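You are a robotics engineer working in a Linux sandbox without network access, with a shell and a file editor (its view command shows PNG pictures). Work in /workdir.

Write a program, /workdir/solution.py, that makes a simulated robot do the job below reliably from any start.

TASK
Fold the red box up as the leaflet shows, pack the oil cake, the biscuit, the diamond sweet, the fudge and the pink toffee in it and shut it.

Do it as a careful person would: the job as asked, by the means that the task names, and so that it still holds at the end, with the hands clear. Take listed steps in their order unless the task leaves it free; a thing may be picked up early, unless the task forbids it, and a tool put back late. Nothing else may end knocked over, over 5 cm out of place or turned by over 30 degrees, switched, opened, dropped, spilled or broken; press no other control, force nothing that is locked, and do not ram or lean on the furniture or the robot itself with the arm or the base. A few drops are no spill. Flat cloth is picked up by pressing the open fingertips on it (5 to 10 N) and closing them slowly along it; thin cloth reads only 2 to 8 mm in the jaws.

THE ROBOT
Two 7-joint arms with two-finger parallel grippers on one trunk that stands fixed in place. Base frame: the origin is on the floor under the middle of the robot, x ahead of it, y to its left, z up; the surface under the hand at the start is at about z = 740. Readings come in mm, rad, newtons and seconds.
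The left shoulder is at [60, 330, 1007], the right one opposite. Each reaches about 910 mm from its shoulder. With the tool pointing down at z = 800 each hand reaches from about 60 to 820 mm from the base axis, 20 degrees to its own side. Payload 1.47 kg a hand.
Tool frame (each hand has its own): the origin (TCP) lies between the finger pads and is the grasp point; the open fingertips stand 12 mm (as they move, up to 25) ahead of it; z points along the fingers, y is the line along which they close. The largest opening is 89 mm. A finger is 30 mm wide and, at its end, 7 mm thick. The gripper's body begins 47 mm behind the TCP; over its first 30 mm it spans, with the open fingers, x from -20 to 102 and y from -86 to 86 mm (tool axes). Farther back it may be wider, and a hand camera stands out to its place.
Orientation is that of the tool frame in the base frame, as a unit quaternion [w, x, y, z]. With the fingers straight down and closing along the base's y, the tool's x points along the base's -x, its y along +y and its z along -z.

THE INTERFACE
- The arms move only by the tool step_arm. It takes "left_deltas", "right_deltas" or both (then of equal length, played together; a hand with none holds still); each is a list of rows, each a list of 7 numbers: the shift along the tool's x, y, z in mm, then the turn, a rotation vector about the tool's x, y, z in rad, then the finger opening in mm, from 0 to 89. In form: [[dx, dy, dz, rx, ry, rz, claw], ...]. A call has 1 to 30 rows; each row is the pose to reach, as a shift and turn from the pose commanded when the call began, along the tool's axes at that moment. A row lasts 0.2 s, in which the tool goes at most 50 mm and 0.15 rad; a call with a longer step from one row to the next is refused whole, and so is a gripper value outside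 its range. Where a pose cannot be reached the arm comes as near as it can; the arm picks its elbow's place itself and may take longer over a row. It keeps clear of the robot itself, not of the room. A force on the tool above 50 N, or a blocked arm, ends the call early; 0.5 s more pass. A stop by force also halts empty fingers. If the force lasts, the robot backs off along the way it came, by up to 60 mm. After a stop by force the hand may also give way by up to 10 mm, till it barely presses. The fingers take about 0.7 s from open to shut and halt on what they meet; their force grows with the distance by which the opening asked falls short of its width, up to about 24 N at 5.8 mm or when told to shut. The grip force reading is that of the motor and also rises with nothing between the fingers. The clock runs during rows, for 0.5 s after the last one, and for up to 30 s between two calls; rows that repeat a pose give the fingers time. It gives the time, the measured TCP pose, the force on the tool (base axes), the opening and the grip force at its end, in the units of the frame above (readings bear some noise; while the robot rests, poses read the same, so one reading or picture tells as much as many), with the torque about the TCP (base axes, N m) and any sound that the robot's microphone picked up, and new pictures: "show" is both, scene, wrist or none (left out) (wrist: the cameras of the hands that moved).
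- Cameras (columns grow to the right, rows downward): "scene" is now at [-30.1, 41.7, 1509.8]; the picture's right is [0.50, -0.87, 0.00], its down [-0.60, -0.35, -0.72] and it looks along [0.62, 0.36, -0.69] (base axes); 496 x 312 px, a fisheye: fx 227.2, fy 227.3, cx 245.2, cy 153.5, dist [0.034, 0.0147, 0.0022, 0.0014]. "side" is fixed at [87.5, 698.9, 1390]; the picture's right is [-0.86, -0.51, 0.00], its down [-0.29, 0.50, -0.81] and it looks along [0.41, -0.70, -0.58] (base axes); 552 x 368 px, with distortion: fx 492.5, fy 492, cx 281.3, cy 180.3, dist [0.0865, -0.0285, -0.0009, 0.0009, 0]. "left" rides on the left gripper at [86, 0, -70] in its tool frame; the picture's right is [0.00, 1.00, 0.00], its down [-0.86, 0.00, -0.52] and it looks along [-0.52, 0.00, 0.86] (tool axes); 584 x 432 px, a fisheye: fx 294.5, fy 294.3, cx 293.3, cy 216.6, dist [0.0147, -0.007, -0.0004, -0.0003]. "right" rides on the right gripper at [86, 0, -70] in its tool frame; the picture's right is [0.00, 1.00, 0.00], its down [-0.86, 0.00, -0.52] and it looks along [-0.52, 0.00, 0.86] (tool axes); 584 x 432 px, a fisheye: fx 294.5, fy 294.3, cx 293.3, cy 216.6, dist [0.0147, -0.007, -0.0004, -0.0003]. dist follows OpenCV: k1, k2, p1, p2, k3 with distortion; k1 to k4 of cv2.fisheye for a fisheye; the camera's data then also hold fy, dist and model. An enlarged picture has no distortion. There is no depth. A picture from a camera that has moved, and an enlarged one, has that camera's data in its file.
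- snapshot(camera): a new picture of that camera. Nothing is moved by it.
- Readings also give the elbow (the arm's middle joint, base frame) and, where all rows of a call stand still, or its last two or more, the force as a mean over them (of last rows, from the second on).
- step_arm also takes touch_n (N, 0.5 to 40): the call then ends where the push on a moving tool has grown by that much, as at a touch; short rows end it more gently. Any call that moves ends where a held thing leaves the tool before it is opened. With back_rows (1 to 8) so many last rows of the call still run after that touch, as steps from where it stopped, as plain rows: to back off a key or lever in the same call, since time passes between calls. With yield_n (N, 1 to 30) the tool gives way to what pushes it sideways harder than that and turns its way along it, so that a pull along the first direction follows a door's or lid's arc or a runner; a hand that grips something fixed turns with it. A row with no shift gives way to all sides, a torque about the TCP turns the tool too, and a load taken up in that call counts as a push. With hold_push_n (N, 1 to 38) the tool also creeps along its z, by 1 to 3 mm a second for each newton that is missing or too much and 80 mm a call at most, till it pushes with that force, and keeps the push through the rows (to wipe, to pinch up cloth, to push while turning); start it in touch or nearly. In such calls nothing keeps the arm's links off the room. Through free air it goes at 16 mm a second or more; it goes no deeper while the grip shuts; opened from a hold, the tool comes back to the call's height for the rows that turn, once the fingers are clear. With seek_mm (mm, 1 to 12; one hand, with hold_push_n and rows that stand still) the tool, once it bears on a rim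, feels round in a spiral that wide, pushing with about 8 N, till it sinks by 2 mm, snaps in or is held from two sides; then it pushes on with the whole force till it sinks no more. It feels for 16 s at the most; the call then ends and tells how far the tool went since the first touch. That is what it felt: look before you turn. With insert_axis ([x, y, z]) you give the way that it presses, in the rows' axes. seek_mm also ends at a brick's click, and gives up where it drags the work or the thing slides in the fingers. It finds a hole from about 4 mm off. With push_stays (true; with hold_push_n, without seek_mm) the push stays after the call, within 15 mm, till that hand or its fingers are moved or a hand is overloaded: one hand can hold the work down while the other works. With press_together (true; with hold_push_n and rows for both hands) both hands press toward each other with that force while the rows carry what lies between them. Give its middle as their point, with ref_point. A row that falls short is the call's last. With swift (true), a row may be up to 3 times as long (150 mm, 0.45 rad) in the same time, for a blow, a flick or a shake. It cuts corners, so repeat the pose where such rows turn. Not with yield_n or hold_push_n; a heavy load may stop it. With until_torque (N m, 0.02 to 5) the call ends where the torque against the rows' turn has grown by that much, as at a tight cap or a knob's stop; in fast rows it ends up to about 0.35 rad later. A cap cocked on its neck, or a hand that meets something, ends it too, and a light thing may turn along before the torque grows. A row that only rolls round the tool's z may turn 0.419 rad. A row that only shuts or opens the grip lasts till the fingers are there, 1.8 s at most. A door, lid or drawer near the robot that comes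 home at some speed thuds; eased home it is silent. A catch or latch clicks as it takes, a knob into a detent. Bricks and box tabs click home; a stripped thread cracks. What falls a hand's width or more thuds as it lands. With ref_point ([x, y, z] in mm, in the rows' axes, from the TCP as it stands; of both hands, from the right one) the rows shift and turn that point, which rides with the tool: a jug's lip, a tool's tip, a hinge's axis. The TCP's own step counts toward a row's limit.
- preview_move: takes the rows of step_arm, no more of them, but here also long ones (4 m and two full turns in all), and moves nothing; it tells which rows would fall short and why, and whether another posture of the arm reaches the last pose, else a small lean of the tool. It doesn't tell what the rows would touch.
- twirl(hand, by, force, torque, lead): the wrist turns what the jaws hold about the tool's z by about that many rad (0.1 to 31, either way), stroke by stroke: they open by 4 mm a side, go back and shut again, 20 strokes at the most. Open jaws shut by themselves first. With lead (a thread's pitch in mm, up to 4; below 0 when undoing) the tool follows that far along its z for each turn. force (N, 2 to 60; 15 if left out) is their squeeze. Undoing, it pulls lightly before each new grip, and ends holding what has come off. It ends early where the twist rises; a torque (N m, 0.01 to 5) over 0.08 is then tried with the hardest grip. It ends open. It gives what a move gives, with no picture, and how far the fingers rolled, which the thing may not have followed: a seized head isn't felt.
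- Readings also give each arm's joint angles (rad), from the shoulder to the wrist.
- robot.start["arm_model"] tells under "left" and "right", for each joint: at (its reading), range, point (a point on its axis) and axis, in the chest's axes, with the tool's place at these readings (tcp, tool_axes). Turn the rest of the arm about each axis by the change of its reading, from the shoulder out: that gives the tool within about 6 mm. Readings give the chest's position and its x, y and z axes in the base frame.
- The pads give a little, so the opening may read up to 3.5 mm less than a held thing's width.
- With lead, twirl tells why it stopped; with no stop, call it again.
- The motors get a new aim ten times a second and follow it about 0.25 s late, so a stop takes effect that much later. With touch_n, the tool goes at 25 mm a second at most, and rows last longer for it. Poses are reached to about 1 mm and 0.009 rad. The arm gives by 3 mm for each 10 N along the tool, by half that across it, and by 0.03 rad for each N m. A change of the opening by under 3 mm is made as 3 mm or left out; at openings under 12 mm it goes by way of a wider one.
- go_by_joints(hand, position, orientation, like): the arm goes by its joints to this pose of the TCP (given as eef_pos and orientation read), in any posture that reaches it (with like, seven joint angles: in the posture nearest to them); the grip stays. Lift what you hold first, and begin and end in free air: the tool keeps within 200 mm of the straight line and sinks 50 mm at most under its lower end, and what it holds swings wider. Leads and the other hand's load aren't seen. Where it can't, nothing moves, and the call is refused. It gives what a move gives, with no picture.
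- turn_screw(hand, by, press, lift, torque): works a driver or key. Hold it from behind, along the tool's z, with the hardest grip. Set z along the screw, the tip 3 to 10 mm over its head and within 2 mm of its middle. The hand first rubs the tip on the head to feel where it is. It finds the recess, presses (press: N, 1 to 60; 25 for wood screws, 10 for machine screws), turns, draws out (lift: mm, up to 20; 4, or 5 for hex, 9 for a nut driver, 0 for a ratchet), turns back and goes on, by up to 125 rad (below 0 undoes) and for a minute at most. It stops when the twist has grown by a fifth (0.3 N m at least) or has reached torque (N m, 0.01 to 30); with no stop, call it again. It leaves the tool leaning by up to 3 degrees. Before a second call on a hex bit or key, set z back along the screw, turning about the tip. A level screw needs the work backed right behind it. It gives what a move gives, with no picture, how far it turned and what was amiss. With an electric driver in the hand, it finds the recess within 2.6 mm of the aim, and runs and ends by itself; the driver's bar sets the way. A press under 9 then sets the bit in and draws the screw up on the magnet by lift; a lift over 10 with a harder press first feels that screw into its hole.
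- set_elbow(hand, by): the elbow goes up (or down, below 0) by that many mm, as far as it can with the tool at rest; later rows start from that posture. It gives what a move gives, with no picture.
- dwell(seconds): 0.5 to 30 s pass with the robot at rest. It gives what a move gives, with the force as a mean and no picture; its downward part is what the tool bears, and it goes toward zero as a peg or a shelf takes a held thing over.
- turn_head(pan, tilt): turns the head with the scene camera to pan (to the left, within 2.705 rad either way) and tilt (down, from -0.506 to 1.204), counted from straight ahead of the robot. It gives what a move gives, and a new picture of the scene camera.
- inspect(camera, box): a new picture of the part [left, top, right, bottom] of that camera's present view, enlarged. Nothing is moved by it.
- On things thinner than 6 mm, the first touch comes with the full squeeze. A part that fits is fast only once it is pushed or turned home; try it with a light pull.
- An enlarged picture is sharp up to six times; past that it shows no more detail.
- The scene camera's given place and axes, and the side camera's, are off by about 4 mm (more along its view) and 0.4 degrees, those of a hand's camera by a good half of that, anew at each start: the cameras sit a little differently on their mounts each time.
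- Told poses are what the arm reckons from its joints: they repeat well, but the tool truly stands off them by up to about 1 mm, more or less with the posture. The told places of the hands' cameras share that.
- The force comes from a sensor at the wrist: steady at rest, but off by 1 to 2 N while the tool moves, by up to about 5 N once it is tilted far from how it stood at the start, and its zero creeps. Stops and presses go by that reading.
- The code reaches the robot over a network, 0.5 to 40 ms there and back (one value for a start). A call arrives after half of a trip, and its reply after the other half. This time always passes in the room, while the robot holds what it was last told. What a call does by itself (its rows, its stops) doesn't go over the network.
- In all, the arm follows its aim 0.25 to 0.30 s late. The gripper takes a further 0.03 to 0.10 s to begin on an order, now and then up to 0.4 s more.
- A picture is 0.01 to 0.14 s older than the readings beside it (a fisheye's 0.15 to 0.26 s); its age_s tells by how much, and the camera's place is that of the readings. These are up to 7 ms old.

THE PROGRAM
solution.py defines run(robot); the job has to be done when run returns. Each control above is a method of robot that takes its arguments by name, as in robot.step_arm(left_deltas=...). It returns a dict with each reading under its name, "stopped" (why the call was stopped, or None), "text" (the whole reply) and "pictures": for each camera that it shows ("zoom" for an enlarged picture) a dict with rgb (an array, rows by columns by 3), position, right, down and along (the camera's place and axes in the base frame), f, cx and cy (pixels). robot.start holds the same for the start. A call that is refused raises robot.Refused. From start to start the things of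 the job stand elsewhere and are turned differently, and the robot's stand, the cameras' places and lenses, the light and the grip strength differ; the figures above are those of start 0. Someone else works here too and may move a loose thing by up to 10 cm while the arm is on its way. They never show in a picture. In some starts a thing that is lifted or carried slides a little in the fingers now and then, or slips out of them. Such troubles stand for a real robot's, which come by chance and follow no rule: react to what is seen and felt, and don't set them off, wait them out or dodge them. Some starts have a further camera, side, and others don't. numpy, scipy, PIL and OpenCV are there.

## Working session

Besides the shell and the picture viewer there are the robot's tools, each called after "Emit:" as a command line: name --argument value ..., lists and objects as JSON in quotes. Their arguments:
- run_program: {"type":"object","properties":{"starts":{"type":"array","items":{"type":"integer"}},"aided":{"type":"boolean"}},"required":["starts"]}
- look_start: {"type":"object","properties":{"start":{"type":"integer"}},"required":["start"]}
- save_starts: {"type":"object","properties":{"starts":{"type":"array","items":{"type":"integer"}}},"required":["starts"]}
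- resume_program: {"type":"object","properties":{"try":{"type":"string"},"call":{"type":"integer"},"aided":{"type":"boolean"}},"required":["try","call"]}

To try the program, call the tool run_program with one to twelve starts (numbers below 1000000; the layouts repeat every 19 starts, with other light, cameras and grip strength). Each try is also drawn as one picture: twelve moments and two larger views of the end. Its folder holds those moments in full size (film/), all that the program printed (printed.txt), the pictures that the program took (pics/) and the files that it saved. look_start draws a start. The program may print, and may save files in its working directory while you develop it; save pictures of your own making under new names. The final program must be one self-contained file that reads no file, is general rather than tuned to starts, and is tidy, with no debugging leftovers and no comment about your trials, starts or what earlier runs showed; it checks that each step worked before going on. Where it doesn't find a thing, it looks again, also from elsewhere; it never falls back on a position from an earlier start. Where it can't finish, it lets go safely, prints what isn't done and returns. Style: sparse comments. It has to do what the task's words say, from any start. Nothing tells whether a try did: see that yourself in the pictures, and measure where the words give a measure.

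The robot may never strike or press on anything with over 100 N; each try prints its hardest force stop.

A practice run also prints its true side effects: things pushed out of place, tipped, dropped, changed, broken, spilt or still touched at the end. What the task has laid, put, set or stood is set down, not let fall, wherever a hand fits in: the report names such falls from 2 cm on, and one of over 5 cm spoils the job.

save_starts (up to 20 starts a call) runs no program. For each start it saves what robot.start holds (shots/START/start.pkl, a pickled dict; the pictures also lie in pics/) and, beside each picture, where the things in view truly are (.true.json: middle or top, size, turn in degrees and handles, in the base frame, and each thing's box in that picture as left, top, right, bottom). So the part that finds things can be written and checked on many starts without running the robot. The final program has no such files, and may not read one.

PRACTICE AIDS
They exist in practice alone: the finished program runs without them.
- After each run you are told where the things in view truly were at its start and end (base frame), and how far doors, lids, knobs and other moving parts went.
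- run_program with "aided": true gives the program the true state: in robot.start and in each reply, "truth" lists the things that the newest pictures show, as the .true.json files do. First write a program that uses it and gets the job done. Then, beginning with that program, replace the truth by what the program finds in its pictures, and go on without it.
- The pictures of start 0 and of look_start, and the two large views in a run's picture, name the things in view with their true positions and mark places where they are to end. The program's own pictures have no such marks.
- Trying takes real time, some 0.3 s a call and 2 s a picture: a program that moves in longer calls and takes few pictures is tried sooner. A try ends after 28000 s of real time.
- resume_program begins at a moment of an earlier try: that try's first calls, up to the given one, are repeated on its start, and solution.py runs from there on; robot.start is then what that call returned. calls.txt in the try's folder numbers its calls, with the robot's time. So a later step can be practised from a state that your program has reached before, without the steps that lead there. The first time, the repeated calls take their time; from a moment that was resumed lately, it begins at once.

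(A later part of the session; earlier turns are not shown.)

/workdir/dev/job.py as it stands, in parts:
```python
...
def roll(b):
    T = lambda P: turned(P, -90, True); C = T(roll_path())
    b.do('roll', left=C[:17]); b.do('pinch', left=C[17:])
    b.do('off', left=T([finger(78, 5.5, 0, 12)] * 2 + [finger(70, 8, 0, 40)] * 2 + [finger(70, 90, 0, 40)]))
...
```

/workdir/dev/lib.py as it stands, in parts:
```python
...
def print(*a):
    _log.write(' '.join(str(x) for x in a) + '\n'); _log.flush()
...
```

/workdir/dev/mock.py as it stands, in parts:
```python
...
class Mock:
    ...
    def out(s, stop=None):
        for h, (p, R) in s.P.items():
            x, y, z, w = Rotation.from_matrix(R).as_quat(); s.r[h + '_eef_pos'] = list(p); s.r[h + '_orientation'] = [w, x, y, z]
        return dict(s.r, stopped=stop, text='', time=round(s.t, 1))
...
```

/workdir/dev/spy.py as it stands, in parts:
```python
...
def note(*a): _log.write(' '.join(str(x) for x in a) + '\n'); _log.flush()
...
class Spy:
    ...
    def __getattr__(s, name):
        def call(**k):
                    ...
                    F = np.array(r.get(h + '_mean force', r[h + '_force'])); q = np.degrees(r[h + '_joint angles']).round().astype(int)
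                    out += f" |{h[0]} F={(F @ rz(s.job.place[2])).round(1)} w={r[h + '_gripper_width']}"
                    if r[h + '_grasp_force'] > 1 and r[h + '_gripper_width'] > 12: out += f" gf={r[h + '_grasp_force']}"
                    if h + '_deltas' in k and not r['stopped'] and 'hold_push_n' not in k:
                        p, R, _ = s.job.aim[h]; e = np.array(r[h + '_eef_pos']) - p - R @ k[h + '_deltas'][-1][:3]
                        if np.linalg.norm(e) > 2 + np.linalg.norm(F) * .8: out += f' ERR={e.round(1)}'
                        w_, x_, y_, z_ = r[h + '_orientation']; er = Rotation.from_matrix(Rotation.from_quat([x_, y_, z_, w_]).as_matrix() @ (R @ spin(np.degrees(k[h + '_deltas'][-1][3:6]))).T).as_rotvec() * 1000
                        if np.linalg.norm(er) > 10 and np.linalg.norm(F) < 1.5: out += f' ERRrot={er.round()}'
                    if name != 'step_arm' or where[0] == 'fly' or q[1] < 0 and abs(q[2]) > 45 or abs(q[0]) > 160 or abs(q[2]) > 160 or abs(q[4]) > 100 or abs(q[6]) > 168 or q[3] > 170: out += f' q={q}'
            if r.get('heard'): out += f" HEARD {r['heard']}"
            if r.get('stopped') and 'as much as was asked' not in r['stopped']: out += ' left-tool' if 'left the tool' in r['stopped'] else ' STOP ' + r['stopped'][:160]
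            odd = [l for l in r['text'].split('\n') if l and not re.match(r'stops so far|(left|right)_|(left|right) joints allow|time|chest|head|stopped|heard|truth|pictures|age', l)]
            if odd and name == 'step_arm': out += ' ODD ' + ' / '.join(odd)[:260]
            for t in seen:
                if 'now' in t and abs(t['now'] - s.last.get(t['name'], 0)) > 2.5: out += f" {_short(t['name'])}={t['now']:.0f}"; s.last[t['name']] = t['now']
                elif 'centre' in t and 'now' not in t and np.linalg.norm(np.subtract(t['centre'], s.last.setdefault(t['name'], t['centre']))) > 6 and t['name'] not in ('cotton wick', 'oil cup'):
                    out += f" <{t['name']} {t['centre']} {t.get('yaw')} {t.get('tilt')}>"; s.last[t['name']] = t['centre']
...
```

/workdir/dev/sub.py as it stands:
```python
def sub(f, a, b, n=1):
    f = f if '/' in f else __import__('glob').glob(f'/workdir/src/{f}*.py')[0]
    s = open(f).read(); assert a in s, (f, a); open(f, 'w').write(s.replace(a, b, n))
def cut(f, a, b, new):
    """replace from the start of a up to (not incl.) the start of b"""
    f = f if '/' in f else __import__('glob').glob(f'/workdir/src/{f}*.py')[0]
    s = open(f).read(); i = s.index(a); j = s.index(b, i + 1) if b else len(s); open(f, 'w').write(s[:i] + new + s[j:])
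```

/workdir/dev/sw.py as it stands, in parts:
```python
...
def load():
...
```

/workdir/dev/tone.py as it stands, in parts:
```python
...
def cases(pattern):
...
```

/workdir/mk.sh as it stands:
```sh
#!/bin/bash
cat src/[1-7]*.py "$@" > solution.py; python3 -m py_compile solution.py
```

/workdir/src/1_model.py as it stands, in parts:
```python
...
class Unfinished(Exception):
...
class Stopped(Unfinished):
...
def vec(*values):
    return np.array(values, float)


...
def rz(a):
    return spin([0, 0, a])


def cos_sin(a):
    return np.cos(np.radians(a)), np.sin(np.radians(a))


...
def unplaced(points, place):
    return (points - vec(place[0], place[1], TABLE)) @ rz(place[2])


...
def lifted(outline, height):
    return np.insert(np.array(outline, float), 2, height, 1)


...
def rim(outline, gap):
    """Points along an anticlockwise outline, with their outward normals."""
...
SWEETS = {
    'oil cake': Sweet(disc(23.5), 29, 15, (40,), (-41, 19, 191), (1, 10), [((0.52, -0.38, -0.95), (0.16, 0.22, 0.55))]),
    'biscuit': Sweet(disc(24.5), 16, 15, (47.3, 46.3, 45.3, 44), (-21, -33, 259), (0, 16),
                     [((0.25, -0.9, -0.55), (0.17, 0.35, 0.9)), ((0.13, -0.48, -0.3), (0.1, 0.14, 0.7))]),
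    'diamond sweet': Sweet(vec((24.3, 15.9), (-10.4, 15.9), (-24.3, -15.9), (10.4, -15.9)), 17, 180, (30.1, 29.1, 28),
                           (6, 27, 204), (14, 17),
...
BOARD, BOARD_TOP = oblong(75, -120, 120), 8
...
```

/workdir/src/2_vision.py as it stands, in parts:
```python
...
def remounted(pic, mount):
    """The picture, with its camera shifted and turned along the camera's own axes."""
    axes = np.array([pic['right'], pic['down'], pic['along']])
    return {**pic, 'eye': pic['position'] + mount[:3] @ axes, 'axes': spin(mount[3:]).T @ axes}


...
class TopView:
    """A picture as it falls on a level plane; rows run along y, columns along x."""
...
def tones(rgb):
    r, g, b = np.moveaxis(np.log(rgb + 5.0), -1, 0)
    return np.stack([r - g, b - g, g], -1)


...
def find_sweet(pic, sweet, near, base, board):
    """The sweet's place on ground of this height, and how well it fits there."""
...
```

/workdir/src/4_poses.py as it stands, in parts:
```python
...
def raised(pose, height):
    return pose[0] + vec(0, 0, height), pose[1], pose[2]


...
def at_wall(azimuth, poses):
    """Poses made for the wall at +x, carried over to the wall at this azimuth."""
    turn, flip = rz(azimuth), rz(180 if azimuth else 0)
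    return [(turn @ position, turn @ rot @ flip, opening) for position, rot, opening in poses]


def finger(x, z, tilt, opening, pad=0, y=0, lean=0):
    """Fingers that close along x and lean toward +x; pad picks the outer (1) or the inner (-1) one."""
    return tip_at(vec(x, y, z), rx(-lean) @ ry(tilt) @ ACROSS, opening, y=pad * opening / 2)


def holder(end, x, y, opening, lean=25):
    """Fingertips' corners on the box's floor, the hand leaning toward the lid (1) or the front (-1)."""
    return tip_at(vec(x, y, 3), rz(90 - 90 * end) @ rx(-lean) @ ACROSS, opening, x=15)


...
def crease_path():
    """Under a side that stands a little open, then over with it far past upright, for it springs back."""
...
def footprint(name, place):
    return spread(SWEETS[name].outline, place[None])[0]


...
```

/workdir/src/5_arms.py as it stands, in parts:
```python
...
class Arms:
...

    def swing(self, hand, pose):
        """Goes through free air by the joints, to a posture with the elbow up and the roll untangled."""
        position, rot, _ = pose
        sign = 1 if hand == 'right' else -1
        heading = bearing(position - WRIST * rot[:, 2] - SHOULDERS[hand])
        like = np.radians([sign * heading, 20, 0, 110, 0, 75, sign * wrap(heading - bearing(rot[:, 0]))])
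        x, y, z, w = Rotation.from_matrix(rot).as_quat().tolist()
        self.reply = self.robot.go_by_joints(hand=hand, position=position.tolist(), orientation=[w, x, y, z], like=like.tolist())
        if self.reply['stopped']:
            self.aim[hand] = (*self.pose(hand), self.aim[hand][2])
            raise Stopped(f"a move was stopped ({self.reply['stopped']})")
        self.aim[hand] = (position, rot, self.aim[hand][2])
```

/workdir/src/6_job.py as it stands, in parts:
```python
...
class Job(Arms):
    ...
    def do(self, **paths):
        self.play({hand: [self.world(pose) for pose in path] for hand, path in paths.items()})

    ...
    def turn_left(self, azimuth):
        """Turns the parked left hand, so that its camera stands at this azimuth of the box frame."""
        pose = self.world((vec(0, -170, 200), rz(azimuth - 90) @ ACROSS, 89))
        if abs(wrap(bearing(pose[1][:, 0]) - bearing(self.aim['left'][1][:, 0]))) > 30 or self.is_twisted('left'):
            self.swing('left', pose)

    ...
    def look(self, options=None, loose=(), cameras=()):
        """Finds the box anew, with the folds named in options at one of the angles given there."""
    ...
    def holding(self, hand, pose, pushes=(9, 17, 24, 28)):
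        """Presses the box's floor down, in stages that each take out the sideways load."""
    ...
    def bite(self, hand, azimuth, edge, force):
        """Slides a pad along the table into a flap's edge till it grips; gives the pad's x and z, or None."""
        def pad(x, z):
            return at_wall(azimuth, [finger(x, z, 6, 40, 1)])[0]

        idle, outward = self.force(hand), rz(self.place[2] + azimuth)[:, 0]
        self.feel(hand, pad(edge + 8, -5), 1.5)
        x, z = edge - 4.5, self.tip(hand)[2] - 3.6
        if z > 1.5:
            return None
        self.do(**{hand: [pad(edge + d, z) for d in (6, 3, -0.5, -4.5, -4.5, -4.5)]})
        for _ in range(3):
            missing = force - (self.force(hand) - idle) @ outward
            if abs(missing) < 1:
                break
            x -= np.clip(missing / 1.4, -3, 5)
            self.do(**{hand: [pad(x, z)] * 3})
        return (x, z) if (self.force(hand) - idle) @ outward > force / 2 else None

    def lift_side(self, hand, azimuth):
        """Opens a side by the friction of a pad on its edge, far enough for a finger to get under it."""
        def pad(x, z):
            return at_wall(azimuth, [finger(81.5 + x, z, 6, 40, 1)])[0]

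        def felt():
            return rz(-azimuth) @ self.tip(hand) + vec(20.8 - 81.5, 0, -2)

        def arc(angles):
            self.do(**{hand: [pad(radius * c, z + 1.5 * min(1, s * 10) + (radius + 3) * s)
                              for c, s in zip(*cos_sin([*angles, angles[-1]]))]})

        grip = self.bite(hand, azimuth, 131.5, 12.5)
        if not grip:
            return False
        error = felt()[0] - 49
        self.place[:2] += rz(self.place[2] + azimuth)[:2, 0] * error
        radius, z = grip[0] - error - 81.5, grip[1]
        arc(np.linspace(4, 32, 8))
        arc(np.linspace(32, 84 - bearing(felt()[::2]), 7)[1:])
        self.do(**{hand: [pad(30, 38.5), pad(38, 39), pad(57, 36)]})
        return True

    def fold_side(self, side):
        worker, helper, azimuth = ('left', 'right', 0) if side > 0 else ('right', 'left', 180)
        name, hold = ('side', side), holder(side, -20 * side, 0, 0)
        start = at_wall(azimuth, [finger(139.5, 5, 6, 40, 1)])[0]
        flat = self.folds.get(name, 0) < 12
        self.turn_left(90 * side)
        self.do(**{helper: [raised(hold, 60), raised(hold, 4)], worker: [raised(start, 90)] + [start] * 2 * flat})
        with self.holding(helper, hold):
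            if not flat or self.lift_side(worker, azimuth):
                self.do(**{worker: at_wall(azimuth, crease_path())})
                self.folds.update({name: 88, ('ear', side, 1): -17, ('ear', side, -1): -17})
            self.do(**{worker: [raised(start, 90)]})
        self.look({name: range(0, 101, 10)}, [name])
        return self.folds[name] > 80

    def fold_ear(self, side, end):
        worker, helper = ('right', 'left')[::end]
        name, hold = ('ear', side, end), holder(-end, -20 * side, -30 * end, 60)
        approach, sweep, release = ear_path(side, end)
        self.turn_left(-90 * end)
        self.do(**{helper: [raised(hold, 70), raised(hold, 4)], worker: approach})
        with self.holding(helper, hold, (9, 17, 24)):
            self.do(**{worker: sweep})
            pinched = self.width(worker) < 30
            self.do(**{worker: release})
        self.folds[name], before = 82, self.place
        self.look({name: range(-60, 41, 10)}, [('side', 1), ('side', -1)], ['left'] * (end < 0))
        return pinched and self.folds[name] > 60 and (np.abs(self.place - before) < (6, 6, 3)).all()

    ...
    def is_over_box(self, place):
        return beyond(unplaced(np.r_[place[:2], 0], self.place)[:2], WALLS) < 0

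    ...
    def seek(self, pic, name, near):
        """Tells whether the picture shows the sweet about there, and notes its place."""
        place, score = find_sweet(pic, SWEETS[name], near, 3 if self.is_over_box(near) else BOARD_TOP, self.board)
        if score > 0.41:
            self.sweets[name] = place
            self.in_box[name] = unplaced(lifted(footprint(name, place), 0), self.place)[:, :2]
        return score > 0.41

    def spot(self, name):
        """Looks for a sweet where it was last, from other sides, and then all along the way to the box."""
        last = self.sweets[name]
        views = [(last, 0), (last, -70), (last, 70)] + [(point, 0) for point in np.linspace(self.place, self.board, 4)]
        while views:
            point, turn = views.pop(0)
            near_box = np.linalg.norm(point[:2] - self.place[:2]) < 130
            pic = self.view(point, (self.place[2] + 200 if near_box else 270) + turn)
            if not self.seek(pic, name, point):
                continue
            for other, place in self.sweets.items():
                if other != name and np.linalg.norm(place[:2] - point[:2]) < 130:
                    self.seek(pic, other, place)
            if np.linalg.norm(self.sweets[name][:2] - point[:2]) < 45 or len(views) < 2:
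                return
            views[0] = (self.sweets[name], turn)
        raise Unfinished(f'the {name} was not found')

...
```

View /tmp/v.png

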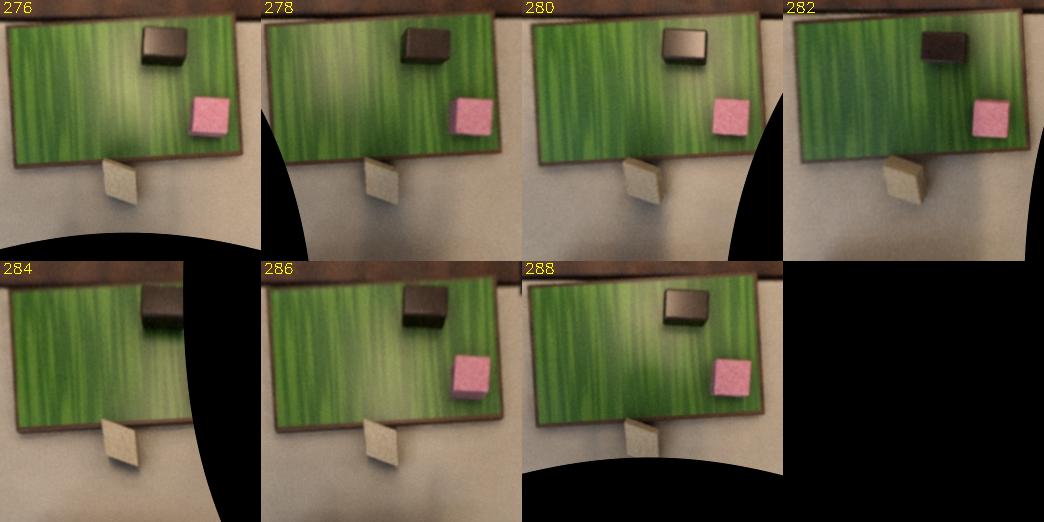

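```bash
cd /workdir && python3 - <<'E'
import sys; sys.path.insert(0,'dev')
from sub import *
open('src/2_vision.py','a').write('''

def trace_sweet(pic, sweet, near):
    """Finds a sweet by its edges alone, for on the bare table it may lack contrast; also gives the share seen."""
    pic, place = {**pic, 'rgb': pic['rgb'][:240]}, near
    for half, cell, step in ((150, 2, 9), (40, 1, 3)):
        view = TopView(pic, place, half, cell, sweet.band[1] + 2)
        light = cv2.GaussianBlur(tones(view.rgb)[..., 2], (0, 0), 1.2 / cell)
        slopes = np.stack(np.gradient(light, cell)[::-1], -1) * (light > 2.5)[..., None]
        best = []
        for yaw in range(0, sweet.period, step):
            support = 0
            points, normals = rim(sweet.outline @ rz(yaw)[:2, :2].T, 5)
            for point, (x, y) in zip(points, normals):
                edge = np.clip((np.abs(slopes @ (x, y)) - 2 * np.abs(slopes @ (-y, x))) / 0.015, 0, 1)
                support += np.roll(edge, np.int32(np.round(-point[::-1] / cell)), (0, 1)) / len(points)
            best.append((support.max(), *view.cells.reshape(-1, 2)[support.argmax()], yaw))
        score, *place = max(best)
    return vec(*place), score
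''')
E
cat > dev/edge1.py <<'E'
import sys,time; sys.path.insert(0,'dev')
from tone import *
D=pickle.load(open('runs/071_start234/data.pkl','rb'))
for d in D:
    if d['n'] in (276,278,280,282,284,286,288):
        pic=remounted(d['pic'],d['mounts']['left']); t=time.time()
        print(d['n'],trace_sweet(pic,SWEETS['diamond sweet'],vec(475,117,0)),round(time.time()-t,2))
C,B,FC=pickle.load(open('/tmp/cases.pkl','rb'))
from multiprocessing import Pool
def one(c):
    run,k,n,pic,place,inbox=c; s=SWEETS[n]; p,o=trace_sweet(pic,s,place); return n,inbox,o,np.linalg.norm(p[:2]-place[:2])
def two(c):
    run,k,n,pic,c,t=c; p,o=trace_sweet(pic,SWEETS[n],c); return n,o,np.linalg.norm(p[:2]-t[:2]),np.linalg.norm(p[:2]-c[:2])
with Pool() as P:
    R=P.map(one,[c for c in C if c[2]=='diamond sweet'][::2]); F=P.map(two,[c for c in FC if c[2]=='diamond sweet'][::4])
for inbox in (0,1):
    a=np.array([r[2:] for r in R if r[1]==inbox]); ok=a[:,1]<8
    print(inbox,len(a),'right',ok.sum(),np.percentile(a[ok,0],[0,10,50,90]) if ok.any() else '','wrong',np.sort(a[~ok,0]))
print(np.sort([r[1] for r in F if r[2]>30])[-20:])
E
nproc; time python3 dev/edge1.py
```

```text
2
276 (array([470.,  59.,  93.]), np.float64(0.9562471242971966)) 0.18
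278 (array([469.,  60.,  93.]), np.float64(0.9193463302399721)) 0.18
280 (array([470.,  58.,  96.]), np.float64(0.8597754280919722)) 0.18
282 (array([558., 123.,  12.]), np.float64(0.8246968785440675)) 0.19
284 (array([470.,  58.,  96.]), np.float64(0.9855391895529716)) 0.18
286 (array([470.,  58.,  93.]), np.float64(0.9999999999999997)) 0.18
288 (array([561., 124.,   6.]), np.float64(0.7828175497278679)) 0.18
0 46 right 44 [0.87 0.93 0.97 1.  ] wrong [0.76 0.79]
1 19 right 19 [0.96 1.   1.   1.  ] wrong []
[0.5  0.65 0.66 0.66 0.68 0.68 0.71 0.71 0.71 0.71 0.71 0.72 0.74 0.75 0.75 0.75]
real	0m10.087s
user	0m16.045s
sys	0m0.521s
```

```bash
cd /workdir && cat > dev/edge2.py <<'E'
import sys,time; sys.path.insert(0,'dev')
from tone import *
from multiprocessing import Pool
J=[]
for f in sorted(glob.glob('runs/07[01]*/data.pkl'))[::2]:
    for d in pickle.load(open(f,'rb')):
        if d['cam']=='left' and 'spot' in d['where']: J.append((f[5:17],d))
def one(j):
    run,d=j; pic=remounted(d['pic'],d['mounts']['left']); near=np.r_[(pic['eye']+pic['axes'][2]*0)[:2]+pic['axes'][2][:2]*120,0]; out=[]
    for n in ('diamond sweet','fudge','pink toffee'):
        t=d['all'].get(n)
        if not t: continue
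        p,o=trace_sweet(pic,SWEETS[n],near); e=np.linalg.norm(p[:2]-t['centre'][:2])
        who=min(((np.linalg.norm(p[:2]-v['centre'][:2]),k) for k,v in d['all'].items() if k in SWEETS))
        out.append((n,o,e,who[1] if who[0]<20 else '-',run,d['n']))
    return out
with Pool() as P: R=sum(P.map(one,J),[])
for n in ('diamond sweet','fudge','pink toffee'):
    T=[r for r in R if r[0]==n and r[2]<8]; F=sorted([r for r in R if r[0]==n and r[2]>=8],key=lambda r:-r[1])
    print(n,len(T),np.percentile([r[1] for r in T],[0,10,50]),'err',np.percentile([r[2] for r in T],[50,90,100]))
    print('   on others',[(round(r[1],2),r[3]) for r in F if r[3]!='-'][:4],'elsewhere',[(round(r[1],2),r[4],r[5]) for r in F if r[3]=='-'][:4])
E
time python3 dev/edge2.py; cat dev/mock.py | head -40
```

```text
diamond sweet 74 [0.87 0.94 0.98] err [1.3  3.35 4.31]
   on others [(np.float64(0.85), 'pink toffee'), (np.float64(0.83), 'pink toffee'), (np.float64(0.82), 'pink toffee'), (np.float64(0.8), 'pink toffee')] elsewhere [(np.float64(0.83), '071_start232', 330), (np.float64(0.82), '070_start202', 255), (np.float64(0.76), '070_start207', 311), (np.float64(0.75), '071_start232', 234)]
fudge 49 [0.83 0.88 0.9 ] err [2.6  4.21 5.64]
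   on others [(np.float64(0.86), 'diamond sweet'), (np.float64(0.85), 'pink toffee'), (np.float64(0.84), 'pink toffee'), (np.float64(0.83), 'pink toffee')] elsewhere [(np.float64(0.88), '071_start232', 312), (np.float64(0.88), '071_start234', 278), (np.float64(0.87), '070_start190', 227), (np.float64(0.87), '071_start234', 282)]
pink toffee 55 [0.79 0.92 1.  ] err [1.99 3.88 5.01]
   on others [(np.float64(0.95), 'diamond sweet'), (np.float64(0.94), 'diamond sweet'), (np.float64(0.94), 'diamond sweet'), (np.float64(0.92), 'diamond sweet')] elsewhere [(np.float64(0.76), '071_start232', 292), (np.float64(0.75), '071_start230', 315), (np.float64(0.75), '070_start205', 247), (np.float64(0.73), '071_start230', 228)]
"""Smoke test: runs solution.py against a kinematic stand-in that shows what the program expects."""
import sys, os, pickle, json
os.chdir('/tmp'); S = {}; exec(compile(open('/workdir/solution.py').read(), 'solution.py', 'exec'), S); globals().update({k: v for k, v in S.items() if not k.startswith('__')})
class Mock:
    class Refused(Exception): pass
    def __init__(s, n):
        s.start = pickle.load(open(f'/workdir/shots/{n}/start.pkl', 'rb')); s.r = dict(s.start); s.t = 0
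        s.things = {t['name']: t for t in json.load(open(f'/workdir/shots/{n}/pics/000_scene.true.json'))['things']}
        s.held = 0; s.P = {}; s.mount = {}; s.far = {}
        for h in ('left', 'right'):
            w, x, y, z = s.r[h + '_orientation']; s.P[h] = p, R = np.array(s.r[h + '_eef_pos']), Rotation.from_quat([x, y, z, w]).as_matrix(); c = s.start['pictures'][h]
            s.mount[h] = {k: R.T @ (c[k] - p * (k == 'position')) for k in ('position', 'right', 'down', 'along')}
    def who(s):
        f = sys._getframe(1); names = []
        while f:
            names.append(f.f_code.co_name)
            if isinstance(f.f_locals.get('self'), S['Job']): s.job = f.f_locals['self']
            f = f.f_back
        return names
    def out(s, stop=None):
        for h, (p, R) in s.P.items():
            x, y, z, w = Rotation.from_matrix(R).as_quat(); s.r[h + '_eef_pos'] = list(p); s.r[h + '_orientation'] = [w, x, y, z]
        return dict(s.r, stopped=stop, text='', time=round(s.t, 1))
    def step_arm(s, **k):
        who = s.who(); stop = None; name = next(n for n in who if hasattr(S['Job'], n) and n not in ('play', 'do', 'feel', 'touch', '__init__'))
        for h in ('left', 'right'):
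            rows = np.array(k.get(h + '_deltas', []))
            if not len(rows): continue
            assert len(rows) <= 30 and rows[:, 6].min() >= 0 and rows[:, 6].max() <= 89
            last = np.zeros(7); p, R = s.P[h]
            for row in rows:
                assert np.linalg.norm(row[:3] - last[:3]) <= 50 and (Rotation.from_rotvec(row[3:6]) * Rotation.from_rotvec(last[3:6]).inv()).magnitude() <= .15, who; last = row
                d = np.linalg.norm(p + R @ row[:3] - 247 * (R @ Rotation.from_rotvec(row[3:6]).as_matrix())[:, 2] - SHOULDERS[h])
                if not 230 < d < 700: s.far[name, h] = max(s.far.get((name, h), 465), round(d), key=lambda v: abs(v - 465))
            short = {'holding': 8, 'bite': 7.5, 'lock_tabs': 9, 'put': 5, 'pick': 11, 'shut': 8}.get(name) if 'touch_n' in k else None
            row = rows[-1].copy()
            if short: row[:3] *= 1 - short / np.linalg.norm(row[:3]); stop = f'stopped in row {len(rows)} as much as was asked'
            s.P[h] = p + R @ row[:3], R @ Rotation.from_rotvec(row[3:6]).as_matrix()
            if name == 'lock_tabs' and s.P[h][0][2] < 816.7: s.P[h][0][2] = 816.7; s.job.sync = s.job.sync
            least = {'roll_front': 9, 'pinch_home': 9, 'grip_wall': 9, 'take_flap': 3, 'fold_wing': 3, 'fold_tuck': 3}.get(name, 0)
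real	0m30.326s
user	0m57.726s
sys	0m0.474s
```

```bash
cd /workdir && python3 dev/tone7.py 2>&1 | tail -5 && python3 - <<'E'
import sys; sys.path.insert(0,'dev')
from sub import *
open('src/2_vision.py','a').write('''

def locate_sweet(pic, name, near, base, board):
    place, score = find_sweet(pic, SWEETS[name], near, base, board)
    if name == 'diamond sweet' and score < 0.6:
        place, share = trace_sweet(pic, SWEETS[name], near)
        return place if share > 0.86 else None
    return place if score > 0.41 else None
''')
sub('2','''"""Finds a sweet by its edges alone, for on the bare table it may lack contrast; also gives the share seen."""''','''"""Finds a sweet that has the table's colour by its edges; also gives the share of its outline that shows."""''')
cut('6','''        place, score = find_sweet(pic, SWEETS[name], near, 3''','''    def spot(self, name):''','''        place = locate_sweet(pic, name, near, 3 if self.is_over_box(near) else BOARD_TOP, self.board)
        taken = [self.sweets[other][:2] for other in self.in_box if other != name]
        if place is None or any(np.linalg.norm(place[:2] - point) < 20 for point in taken):
            return False
        self.sweets[name] = place
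        self.in_box[name] = unplaced(lifted(footprint(name, place), 0), self.place)[:, :2]
        return True

''')
cut('6','''    def fold_side(self, side):''','''    def fold_ear(self, side, end):''','''    def fold_side(self, side):
        """A side that was tried before may stand too far open for a bite, and is then creased without one."""
        worker, helper, azimuth = ('left', 'right', 0) if side > 0 else ('right', 'left', 180)
        name, ears = ('side', side), [('ear', side, end) for end in (1, -1)]
        hold, start = holder(side, -20 * side, 0, 0), at_wall(azimuth, [finger(139.5, 5, 6, 40, 1)])[0]
        crease, tried = at_wall(azimuth, crease_path()), name in self.folds
        self.folds.setdefault(name, 0)
        self.turn_left(90 * side)
        self.swing('right', self.aim['right'], splay=70 * (side > 0))
        self.do(**{helper: [raised(hold, 60), raised(hold, 4)],
                   worker: [raised(start, 90)] + [raised(start, 50 * tried)] * 2})
        with self.holding(helper, hold):
            opened = self.lift_side(worker, azimuth)
            if not opened:
                self.do(**{worker: [raised(start, 60)] + [raised(crease[0], 45)] * 3})
            if opened or tried:
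                self.do(**{worker: crease})
                self.folds.update({name: 88, **dict.fromkeys(ears, -17)})
            self.do(**{worker: [raised(start, 90)]})
        self.look({name: range(0, 101, 10)}, [name])
        if self.folds[name] < 80:
            self.folds.update(dict.fromkeys(ears, 0))
        return self.folds[name] >= 80

''')
sub('6','''        if z > 1.5:
            return None''','''        if z > 5:
            return None''')
sub('6','''        error = felt()[0] - 49
''','''        error = np.clip(felt()[0] - 49, -3, 3)
''')
sub('5','''    def swing(self, hand, pose):
        """Goes through free air by the joints, to a posture with the elbow up and the roll untangled."""''','''    def swing(self, hand, pose, splay=0):
        """Goes through free air by the joints, to a posture with the elbow up (or splayed) and the roll untangled."""''')
sub('5','''like = np.radians([sign * heading, 20, 0, 110,''','''like = np.radians([sign * heading - splay, 20, splay, 110,''')
E
grep -n "def cut" -A12 dev/sub.py; grep -h "arc<lift_side" -B1 runs/07[01]*/log.txt | grep -c bite
python3 - <<'E'
import re,glob
# size of the felt correction so far
out=[]
for f in glob.glob('/workdir/runs/07[01]*/log.txt'):
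    L=open(f).read().split('\n')
    for i,l in enumerate(L):
        m=re.search(r"bite \('(left|right)', (0|180),.*-> \[.*\] \[(.*)\]",l)
        if m:
            for l2 in L[i+1:i+30]:
                if '== look' in l2: break
            out.append(m.group(3))
print(len(out))
E
```

```text
oil cake 107 score [0.5  0.53 0.55 0.65] err [1.26 2.47 3.62] near err [1.26 2.43 3.05] yaw [0. 0.] | false [0.06 0.07 0.07]
biscuit 118 score [0.44 0.47 0.5  0.59] err [1.26 1.7  3.62] near err [1.26 1.7  2.83] yaw [0. 0.] | false [0.13 0.16 0.17]
diamond sweet 129 score [0.44 0.63 0.69 0.84] err [1.26 2.56 6.45] near err [1.17 2.23 3.94] yaw [0.8 4.8] | false [0.17 0.28 0.4 ]
fudge 129 score [0.19 0.54 0.57 0.69] err [  1.65   3.59 121.96] near err [  1.44   2.41 121.96] yaw [ 3. 87.] | false [0.16 0.26 0.31]
pink toffee 131 score [0.48 0.65 0.69 0.78] err [1.6  2.43 3.22] near err [1.55 2.26 2.53] yaw [2. 7.] | false [0.02 0.05 0.14]
4:def cut(f, a, b, new):
5-    """replace from the start of a up to (not incl.) the start of b"""
6-    f = f if '/' in f else __import__('glob').glob(f'/workdir/src/{f}*.py')[0]
7-    s = open(f).read(); i = s.index(a); j = s.index(b, i + 1) if b else len(s); open(f, 'w').write(s[:i] + new + s[j:])
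39
39
```

```bash
cd /workdir && sed -i 's/np.clip(felt()\[0\] - 49, -3, 3)/np.clip(felt()[0] - 49, -4, 4)/' src/6_job.py && cat > dev/inj_side.py <<'E'


_crease, _lift, _side, _ear = crease_path, Job.lift_side, Job.fold_side, Job.fold_ear
_cases = [(1, 'slip'), (-1, 'slip'), (1, 'stop'), (-1, 'half'), (1, 'half'), (-1, 'stop'), (1, 'slip2')]
def _case(self): return _cases[int(abs(self.robot.start['left_eef_pos'][0] * 10 + self.robot.start['right_eef_pos'][1] * 10)) % len(_cases)]
def _side2(self, side):
    global crease_path
    self.fault = _case(self)[1] if _case(self)[0] == side and ('side', side) not in self.folds else None
    if self.fault: note('   == INJECT', side, self.fault)
    crease_path = (lambda: _crease()[:13] + _crease()[-5:]) if self.fault == 'half' else _crease
    return _side(self, side)
def _lift2(self, hand, azimuth):
    if self.fault in ('slip', 'slip2'):
        x, z = self.bite(hand, azimuth, 131.5, 12.5); r = x - 81.5; top = 28 if self.fault == 'slip' else 42
        self.do(**{hand: [at_wall(azimuth, [finger(81.5 + r * c, z + 1.5 + (r + 3) * s, 6, 40, 1)])[0] for c, s in zip(*cos_sin(np.linspace(4, top, 8)))] + at_wall(azimuth, [finger(140, 25, 6, 40, 1), finger(140, 70, 6, 40, 1)])})
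        return False
    r = _lift(self, hand, azimuth)
    if self.fault == 'stop': raise Stopped('injected')
    return r
def _ear2(self, side, end):
    if end < 0 and side > 0: raise Unfinished('short run')
    return _ear(self, side, end)
Job.fold_side, Job.lift_side, Job.fold_ear = _side2, _lift2, _ear2
E
sed -i "s/if name != 'step_arm' or where\[0\] == 'fly' or/if name != 'step_arm' or where[0] in ('fly', 'fold_side') or/" dev/spy.py
./mk.sh && (time python3 dev/mock.py 0 | tail -4); sed -n 40,80p dev/mock.py; ./mk.sh dev/spy.py dev/inj_side.py
```

```text
   == let_go () -> None [ 414.4 -125.4  184.6]   
real 8
Gave up: could not pack the oil cake. Not done: pack the oil cake, pack the biscuit, pack the diamond sweet, pack the fudge, pack the pink toffee, shut the box
0 645 {}
            least = {'roll_front': 9, 'pinch_home': 9, 'grip_wall': 9, 'take_flap': 3, 'fold_wing': 3, 'fold_tuck': 3}.get(name, 0)
            if name == 'squeeze': s.held = row[6]
            if row[6] > s.held + 1: s.held = 0
            s.r[h + '_gripper_width'] = max(row[6], least); s.r[h + '_grasp_force'] = 4. * (s.held > 0)
            s.r[h + '_force'] = s.P[h][1][:, 1] * (12 * (1 if h == 'left' and abs(s.P[h][1][0, 1]) > .7 else -1)) if name == 'bite' else np.zeros(3)
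        s.t += .5 + .2 * max(len(k.get(h + '_deltas', [])) for h in ('left', 'right'))
        r = s.out(stop)
        if name == 'lock_tabs': s.P['left'] = p + R @ row[:3], s.P['left'][1]
        return r
    def go_by_joints(s, hand, position, orientation, like):
        w, x, y, z = orientation; s.P[hand] = np.array(position), Rotation.from_quat([x, y, z, w]).as_matrix(); return s.out()
    def turn_head(s, **k): return s.out()
    def dwell(s, **k): return s.out()
    def snapshot(s, camera):
        s.who(); c = dict(s.start['pictures'][camera])
        if camera != 'scene':
            p, R = s.P[camera]; c.update({k: R @ v + p * (k == 'position') for k, v in s.mount[camera].items()}); v = remounted(c, np.zeros(6))
            m = card_mask(v, s.job.place, s.job.folds)[..., None]
            c['rgb'] = np.uint8(cv2.GaussianBlur(m * vec(150, 40, 35) + (1 - m) * vec(170, 155, 130), (0, 0), 1))
        return dict(pictures={camera: c}, text='')
for n in map(int, sys.argv[1:2]):
    m = Mock(n)
    def fs(pic, sweet, near, base, board):
        name = [k for k, v in SWEETS.items() if v is sweet][0]; known = m.job.sweets[name]
        return (vec(*m.things[name]['centre'][:2], m.things[name]['yaw'] - 33.2 * (name == 'diamond sweet')) if known is m.job.board else known), .7
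    S['find_sweet'] = fs; S['find_board'] = lambda pic, near: vec(*m.things['diamond sweet']['centre'][:2], 90) + (0, 20, 0)
    S['run'](m); print(n, round(m.t), m.far)
if os.path.exists('log.txt'): os.system("grep -v '^\\[' log.txt | grep -v -e '-> True' -e '== look' -e '== bite' | tail -20 | cut -c1-200")
real	0m6.871s
user	0m6.865s
sys	0m0.165s
```

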